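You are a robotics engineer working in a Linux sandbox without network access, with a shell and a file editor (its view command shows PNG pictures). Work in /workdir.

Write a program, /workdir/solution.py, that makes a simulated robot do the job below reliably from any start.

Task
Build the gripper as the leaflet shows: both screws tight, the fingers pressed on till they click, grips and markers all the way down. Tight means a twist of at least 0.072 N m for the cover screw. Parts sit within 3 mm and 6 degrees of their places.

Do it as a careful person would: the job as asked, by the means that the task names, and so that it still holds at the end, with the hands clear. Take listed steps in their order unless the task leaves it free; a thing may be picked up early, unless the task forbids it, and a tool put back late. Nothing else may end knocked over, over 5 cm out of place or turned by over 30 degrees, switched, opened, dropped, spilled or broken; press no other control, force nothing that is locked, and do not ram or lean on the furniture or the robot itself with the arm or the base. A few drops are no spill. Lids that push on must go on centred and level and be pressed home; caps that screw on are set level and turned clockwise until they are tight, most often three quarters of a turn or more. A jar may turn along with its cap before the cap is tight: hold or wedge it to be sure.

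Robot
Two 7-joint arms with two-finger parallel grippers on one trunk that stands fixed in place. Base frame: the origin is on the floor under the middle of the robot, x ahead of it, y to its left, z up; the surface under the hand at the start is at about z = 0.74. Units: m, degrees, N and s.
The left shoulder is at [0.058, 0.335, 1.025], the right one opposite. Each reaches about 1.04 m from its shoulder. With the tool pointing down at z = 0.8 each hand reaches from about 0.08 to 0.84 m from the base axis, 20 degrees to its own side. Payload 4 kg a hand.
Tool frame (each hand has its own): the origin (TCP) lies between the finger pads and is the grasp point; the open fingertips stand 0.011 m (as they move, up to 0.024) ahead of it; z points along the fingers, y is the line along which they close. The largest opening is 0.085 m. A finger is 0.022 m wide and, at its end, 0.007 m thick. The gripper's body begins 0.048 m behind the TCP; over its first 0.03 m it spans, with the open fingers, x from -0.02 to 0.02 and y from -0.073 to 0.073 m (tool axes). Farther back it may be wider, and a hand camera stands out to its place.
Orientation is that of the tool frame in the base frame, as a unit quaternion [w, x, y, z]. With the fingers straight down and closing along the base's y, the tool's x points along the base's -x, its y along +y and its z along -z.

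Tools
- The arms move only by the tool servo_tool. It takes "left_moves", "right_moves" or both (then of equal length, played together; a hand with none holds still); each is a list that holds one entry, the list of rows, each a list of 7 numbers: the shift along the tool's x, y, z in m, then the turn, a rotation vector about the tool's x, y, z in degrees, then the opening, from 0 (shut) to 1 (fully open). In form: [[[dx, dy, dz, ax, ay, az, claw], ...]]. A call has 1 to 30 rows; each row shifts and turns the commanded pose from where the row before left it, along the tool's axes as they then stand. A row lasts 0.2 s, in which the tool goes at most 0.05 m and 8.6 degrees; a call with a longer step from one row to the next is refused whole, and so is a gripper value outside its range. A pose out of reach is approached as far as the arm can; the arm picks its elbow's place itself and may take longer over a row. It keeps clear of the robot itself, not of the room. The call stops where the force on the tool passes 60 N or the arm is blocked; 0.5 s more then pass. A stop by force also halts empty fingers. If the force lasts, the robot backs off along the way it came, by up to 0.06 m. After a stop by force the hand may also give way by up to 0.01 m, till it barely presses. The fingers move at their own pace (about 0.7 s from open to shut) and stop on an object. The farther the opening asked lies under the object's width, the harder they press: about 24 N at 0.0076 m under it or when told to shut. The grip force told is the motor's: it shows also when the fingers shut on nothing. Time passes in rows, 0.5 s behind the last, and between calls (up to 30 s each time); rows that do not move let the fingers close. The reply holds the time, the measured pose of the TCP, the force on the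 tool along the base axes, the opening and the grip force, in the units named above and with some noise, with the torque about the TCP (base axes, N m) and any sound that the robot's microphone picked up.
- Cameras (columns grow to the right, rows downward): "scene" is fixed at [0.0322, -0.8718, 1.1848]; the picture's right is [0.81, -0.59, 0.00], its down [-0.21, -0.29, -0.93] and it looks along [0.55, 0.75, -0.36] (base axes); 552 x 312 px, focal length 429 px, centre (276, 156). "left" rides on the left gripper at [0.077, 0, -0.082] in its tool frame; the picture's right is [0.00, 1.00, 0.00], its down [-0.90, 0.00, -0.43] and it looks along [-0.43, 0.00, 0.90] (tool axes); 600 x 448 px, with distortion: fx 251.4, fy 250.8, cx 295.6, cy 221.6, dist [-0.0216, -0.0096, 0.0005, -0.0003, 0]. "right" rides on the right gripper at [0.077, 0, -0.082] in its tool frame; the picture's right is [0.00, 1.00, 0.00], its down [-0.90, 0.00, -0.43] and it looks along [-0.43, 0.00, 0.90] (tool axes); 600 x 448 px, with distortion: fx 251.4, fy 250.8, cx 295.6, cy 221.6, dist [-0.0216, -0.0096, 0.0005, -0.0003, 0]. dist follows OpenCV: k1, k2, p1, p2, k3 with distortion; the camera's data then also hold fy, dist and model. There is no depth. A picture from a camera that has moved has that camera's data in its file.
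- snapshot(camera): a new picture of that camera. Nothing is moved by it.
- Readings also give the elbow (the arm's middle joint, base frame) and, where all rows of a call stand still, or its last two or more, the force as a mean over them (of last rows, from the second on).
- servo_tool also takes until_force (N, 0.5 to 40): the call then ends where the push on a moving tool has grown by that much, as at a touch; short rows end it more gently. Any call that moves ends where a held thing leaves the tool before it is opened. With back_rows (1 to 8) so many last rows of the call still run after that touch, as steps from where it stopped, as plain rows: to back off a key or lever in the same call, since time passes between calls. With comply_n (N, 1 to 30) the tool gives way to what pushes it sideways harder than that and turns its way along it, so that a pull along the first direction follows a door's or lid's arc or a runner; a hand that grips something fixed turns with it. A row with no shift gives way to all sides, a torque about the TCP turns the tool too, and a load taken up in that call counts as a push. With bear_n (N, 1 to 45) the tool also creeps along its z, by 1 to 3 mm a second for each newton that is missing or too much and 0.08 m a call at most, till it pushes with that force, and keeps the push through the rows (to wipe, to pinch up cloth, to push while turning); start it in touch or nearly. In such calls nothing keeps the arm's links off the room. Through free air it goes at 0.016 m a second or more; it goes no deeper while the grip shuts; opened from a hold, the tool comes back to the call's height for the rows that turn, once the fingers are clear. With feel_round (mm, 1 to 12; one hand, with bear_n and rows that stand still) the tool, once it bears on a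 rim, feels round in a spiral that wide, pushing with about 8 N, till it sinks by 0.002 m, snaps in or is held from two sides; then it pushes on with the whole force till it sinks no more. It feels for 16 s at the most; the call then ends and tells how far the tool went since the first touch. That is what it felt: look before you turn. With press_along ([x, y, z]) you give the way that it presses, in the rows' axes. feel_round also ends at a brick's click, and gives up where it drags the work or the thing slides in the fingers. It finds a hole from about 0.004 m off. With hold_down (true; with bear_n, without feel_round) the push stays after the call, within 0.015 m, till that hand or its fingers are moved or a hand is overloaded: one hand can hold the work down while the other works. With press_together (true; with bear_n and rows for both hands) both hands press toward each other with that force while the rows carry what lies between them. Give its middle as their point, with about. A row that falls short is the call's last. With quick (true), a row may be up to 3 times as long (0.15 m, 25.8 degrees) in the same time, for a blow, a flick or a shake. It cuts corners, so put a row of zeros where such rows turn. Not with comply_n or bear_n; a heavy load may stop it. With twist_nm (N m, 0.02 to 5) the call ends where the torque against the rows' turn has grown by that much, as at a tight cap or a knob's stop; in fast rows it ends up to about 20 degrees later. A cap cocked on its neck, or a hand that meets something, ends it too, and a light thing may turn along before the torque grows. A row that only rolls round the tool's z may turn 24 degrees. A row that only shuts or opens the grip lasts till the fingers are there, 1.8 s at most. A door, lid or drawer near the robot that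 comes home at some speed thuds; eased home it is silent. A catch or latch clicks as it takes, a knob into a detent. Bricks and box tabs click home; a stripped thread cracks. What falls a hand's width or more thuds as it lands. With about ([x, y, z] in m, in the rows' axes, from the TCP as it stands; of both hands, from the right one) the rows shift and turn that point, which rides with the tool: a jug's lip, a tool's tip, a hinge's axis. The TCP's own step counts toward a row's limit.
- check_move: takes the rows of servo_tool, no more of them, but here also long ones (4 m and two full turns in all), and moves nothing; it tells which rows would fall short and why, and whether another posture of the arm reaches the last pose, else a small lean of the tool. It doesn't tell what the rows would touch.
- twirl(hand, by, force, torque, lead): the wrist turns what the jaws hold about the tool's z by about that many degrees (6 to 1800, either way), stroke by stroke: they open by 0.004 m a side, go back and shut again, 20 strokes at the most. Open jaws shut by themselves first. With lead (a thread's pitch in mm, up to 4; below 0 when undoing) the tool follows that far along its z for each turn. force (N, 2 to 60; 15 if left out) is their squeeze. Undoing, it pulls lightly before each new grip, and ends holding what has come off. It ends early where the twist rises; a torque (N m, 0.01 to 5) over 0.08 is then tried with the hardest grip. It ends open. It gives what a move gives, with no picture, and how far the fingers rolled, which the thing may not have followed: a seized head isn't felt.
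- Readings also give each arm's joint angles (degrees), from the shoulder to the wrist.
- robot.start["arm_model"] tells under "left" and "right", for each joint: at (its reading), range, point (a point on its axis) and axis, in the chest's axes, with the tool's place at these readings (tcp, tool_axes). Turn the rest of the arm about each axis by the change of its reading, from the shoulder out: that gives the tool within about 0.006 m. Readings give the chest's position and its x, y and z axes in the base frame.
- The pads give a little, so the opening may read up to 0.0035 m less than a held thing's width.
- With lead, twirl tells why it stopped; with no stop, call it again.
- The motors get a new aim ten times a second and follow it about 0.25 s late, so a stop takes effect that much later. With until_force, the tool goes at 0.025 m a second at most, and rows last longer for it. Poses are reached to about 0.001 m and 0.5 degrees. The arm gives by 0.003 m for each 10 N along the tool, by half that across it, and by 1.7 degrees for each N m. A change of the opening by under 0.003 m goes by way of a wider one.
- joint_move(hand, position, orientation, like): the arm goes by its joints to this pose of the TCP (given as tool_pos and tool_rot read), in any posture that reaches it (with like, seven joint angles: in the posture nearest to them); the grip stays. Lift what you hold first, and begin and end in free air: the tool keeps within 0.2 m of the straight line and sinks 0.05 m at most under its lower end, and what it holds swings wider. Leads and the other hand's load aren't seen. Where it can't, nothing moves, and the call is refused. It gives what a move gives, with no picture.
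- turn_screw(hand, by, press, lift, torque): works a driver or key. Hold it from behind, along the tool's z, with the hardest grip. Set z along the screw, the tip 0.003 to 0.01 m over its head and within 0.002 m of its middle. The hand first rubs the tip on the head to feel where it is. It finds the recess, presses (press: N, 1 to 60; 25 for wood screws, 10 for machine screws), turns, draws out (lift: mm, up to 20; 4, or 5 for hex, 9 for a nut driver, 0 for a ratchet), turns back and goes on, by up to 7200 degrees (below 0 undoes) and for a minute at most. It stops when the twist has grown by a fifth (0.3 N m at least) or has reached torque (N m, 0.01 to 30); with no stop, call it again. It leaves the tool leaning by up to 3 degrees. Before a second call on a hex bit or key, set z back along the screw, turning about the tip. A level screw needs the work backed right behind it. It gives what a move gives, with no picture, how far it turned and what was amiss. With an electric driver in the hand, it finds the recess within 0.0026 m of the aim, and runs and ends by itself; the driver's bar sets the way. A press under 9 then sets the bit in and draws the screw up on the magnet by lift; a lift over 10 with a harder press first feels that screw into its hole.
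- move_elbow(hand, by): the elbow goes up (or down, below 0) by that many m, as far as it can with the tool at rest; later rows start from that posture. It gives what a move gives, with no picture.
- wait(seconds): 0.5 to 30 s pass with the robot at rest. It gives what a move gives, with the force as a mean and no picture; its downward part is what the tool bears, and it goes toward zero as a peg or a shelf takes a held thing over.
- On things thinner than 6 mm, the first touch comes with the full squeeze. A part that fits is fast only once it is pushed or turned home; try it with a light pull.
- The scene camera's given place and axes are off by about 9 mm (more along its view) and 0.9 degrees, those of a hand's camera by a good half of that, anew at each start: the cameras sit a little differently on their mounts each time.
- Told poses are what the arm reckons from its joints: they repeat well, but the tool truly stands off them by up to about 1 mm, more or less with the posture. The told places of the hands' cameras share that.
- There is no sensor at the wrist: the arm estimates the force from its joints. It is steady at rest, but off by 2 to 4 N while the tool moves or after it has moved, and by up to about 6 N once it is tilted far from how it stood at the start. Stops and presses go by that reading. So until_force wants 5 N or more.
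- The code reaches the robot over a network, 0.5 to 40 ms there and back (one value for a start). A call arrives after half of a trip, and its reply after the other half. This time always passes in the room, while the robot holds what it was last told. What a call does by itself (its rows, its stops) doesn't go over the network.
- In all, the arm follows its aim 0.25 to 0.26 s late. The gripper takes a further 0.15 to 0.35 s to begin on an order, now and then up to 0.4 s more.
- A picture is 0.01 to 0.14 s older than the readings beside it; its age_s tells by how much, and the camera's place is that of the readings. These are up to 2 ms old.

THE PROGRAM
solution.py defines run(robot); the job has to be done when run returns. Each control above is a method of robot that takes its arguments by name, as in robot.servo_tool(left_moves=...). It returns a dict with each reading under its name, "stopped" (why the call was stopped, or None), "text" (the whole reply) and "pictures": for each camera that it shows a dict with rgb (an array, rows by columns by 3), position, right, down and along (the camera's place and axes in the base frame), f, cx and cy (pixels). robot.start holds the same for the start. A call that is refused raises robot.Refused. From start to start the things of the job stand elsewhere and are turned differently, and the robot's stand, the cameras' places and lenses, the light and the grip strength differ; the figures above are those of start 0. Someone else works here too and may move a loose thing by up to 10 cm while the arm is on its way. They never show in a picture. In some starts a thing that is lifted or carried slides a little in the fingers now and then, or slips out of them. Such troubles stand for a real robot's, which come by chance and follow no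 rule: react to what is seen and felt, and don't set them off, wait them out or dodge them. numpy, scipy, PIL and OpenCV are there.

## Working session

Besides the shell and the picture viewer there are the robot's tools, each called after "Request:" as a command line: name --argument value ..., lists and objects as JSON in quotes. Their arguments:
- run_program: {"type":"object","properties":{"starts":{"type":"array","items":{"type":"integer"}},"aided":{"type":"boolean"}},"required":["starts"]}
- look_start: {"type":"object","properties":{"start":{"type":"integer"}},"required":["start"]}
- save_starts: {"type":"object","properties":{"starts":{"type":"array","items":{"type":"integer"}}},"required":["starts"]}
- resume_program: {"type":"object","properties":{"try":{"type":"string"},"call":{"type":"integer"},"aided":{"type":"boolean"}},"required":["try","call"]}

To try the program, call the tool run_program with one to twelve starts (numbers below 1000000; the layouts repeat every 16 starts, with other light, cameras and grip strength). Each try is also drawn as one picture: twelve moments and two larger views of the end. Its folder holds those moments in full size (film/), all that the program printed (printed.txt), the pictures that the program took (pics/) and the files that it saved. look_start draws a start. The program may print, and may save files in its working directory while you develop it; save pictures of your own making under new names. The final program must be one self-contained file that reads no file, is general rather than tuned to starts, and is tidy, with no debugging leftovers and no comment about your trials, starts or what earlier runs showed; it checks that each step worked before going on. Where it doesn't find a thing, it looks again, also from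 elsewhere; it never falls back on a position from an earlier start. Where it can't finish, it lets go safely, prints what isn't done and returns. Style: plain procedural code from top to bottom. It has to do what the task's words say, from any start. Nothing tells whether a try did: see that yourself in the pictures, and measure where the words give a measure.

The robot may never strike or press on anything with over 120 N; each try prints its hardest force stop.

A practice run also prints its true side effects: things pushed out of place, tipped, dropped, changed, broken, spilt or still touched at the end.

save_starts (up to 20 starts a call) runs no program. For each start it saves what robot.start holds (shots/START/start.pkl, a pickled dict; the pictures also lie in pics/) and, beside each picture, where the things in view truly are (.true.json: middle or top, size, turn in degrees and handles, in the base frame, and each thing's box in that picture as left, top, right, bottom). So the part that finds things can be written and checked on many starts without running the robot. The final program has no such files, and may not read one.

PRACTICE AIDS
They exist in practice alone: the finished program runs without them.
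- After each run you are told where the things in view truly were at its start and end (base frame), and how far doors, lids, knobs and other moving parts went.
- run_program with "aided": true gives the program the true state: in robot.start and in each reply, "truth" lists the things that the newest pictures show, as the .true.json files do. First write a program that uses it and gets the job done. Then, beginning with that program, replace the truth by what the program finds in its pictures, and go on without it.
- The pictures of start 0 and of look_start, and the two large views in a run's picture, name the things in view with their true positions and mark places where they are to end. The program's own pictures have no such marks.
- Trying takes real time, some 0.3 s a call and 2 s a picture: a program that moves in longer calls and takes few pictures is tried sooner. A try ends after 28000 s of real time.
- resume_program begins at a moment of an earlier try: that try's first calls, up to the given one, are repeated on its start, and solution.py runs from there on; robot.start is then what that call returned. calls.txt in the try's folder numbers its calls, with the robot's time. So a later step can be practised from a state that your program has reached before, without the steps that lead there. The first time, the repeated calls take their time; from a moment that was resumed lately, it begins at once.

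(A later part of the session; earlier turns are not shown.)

View /workdir/v/s50_screws.png

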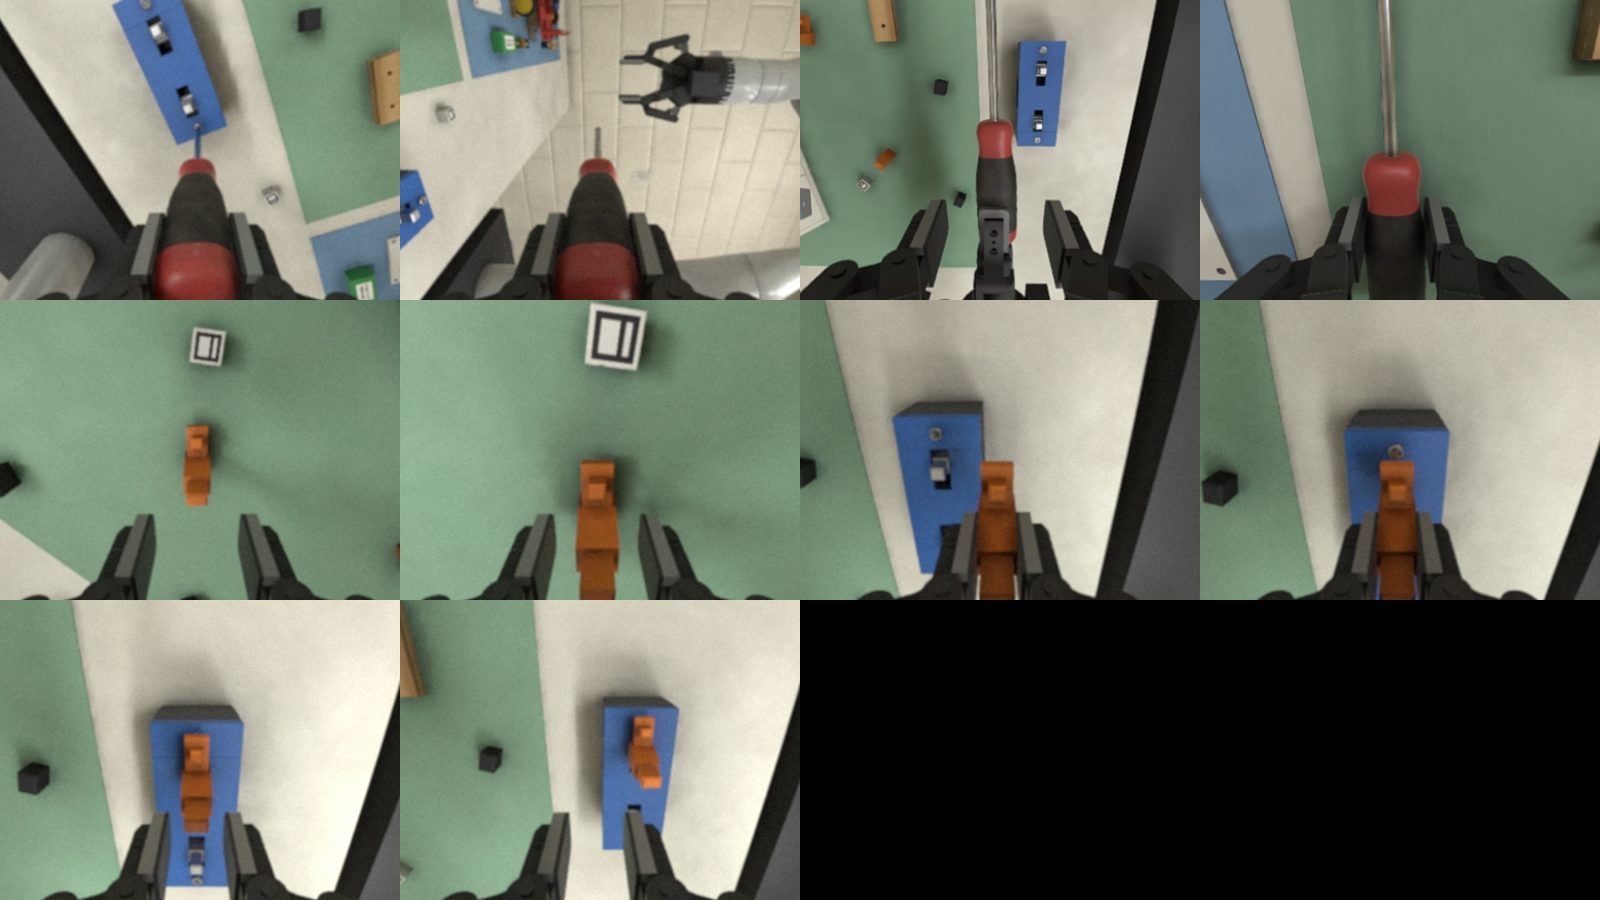

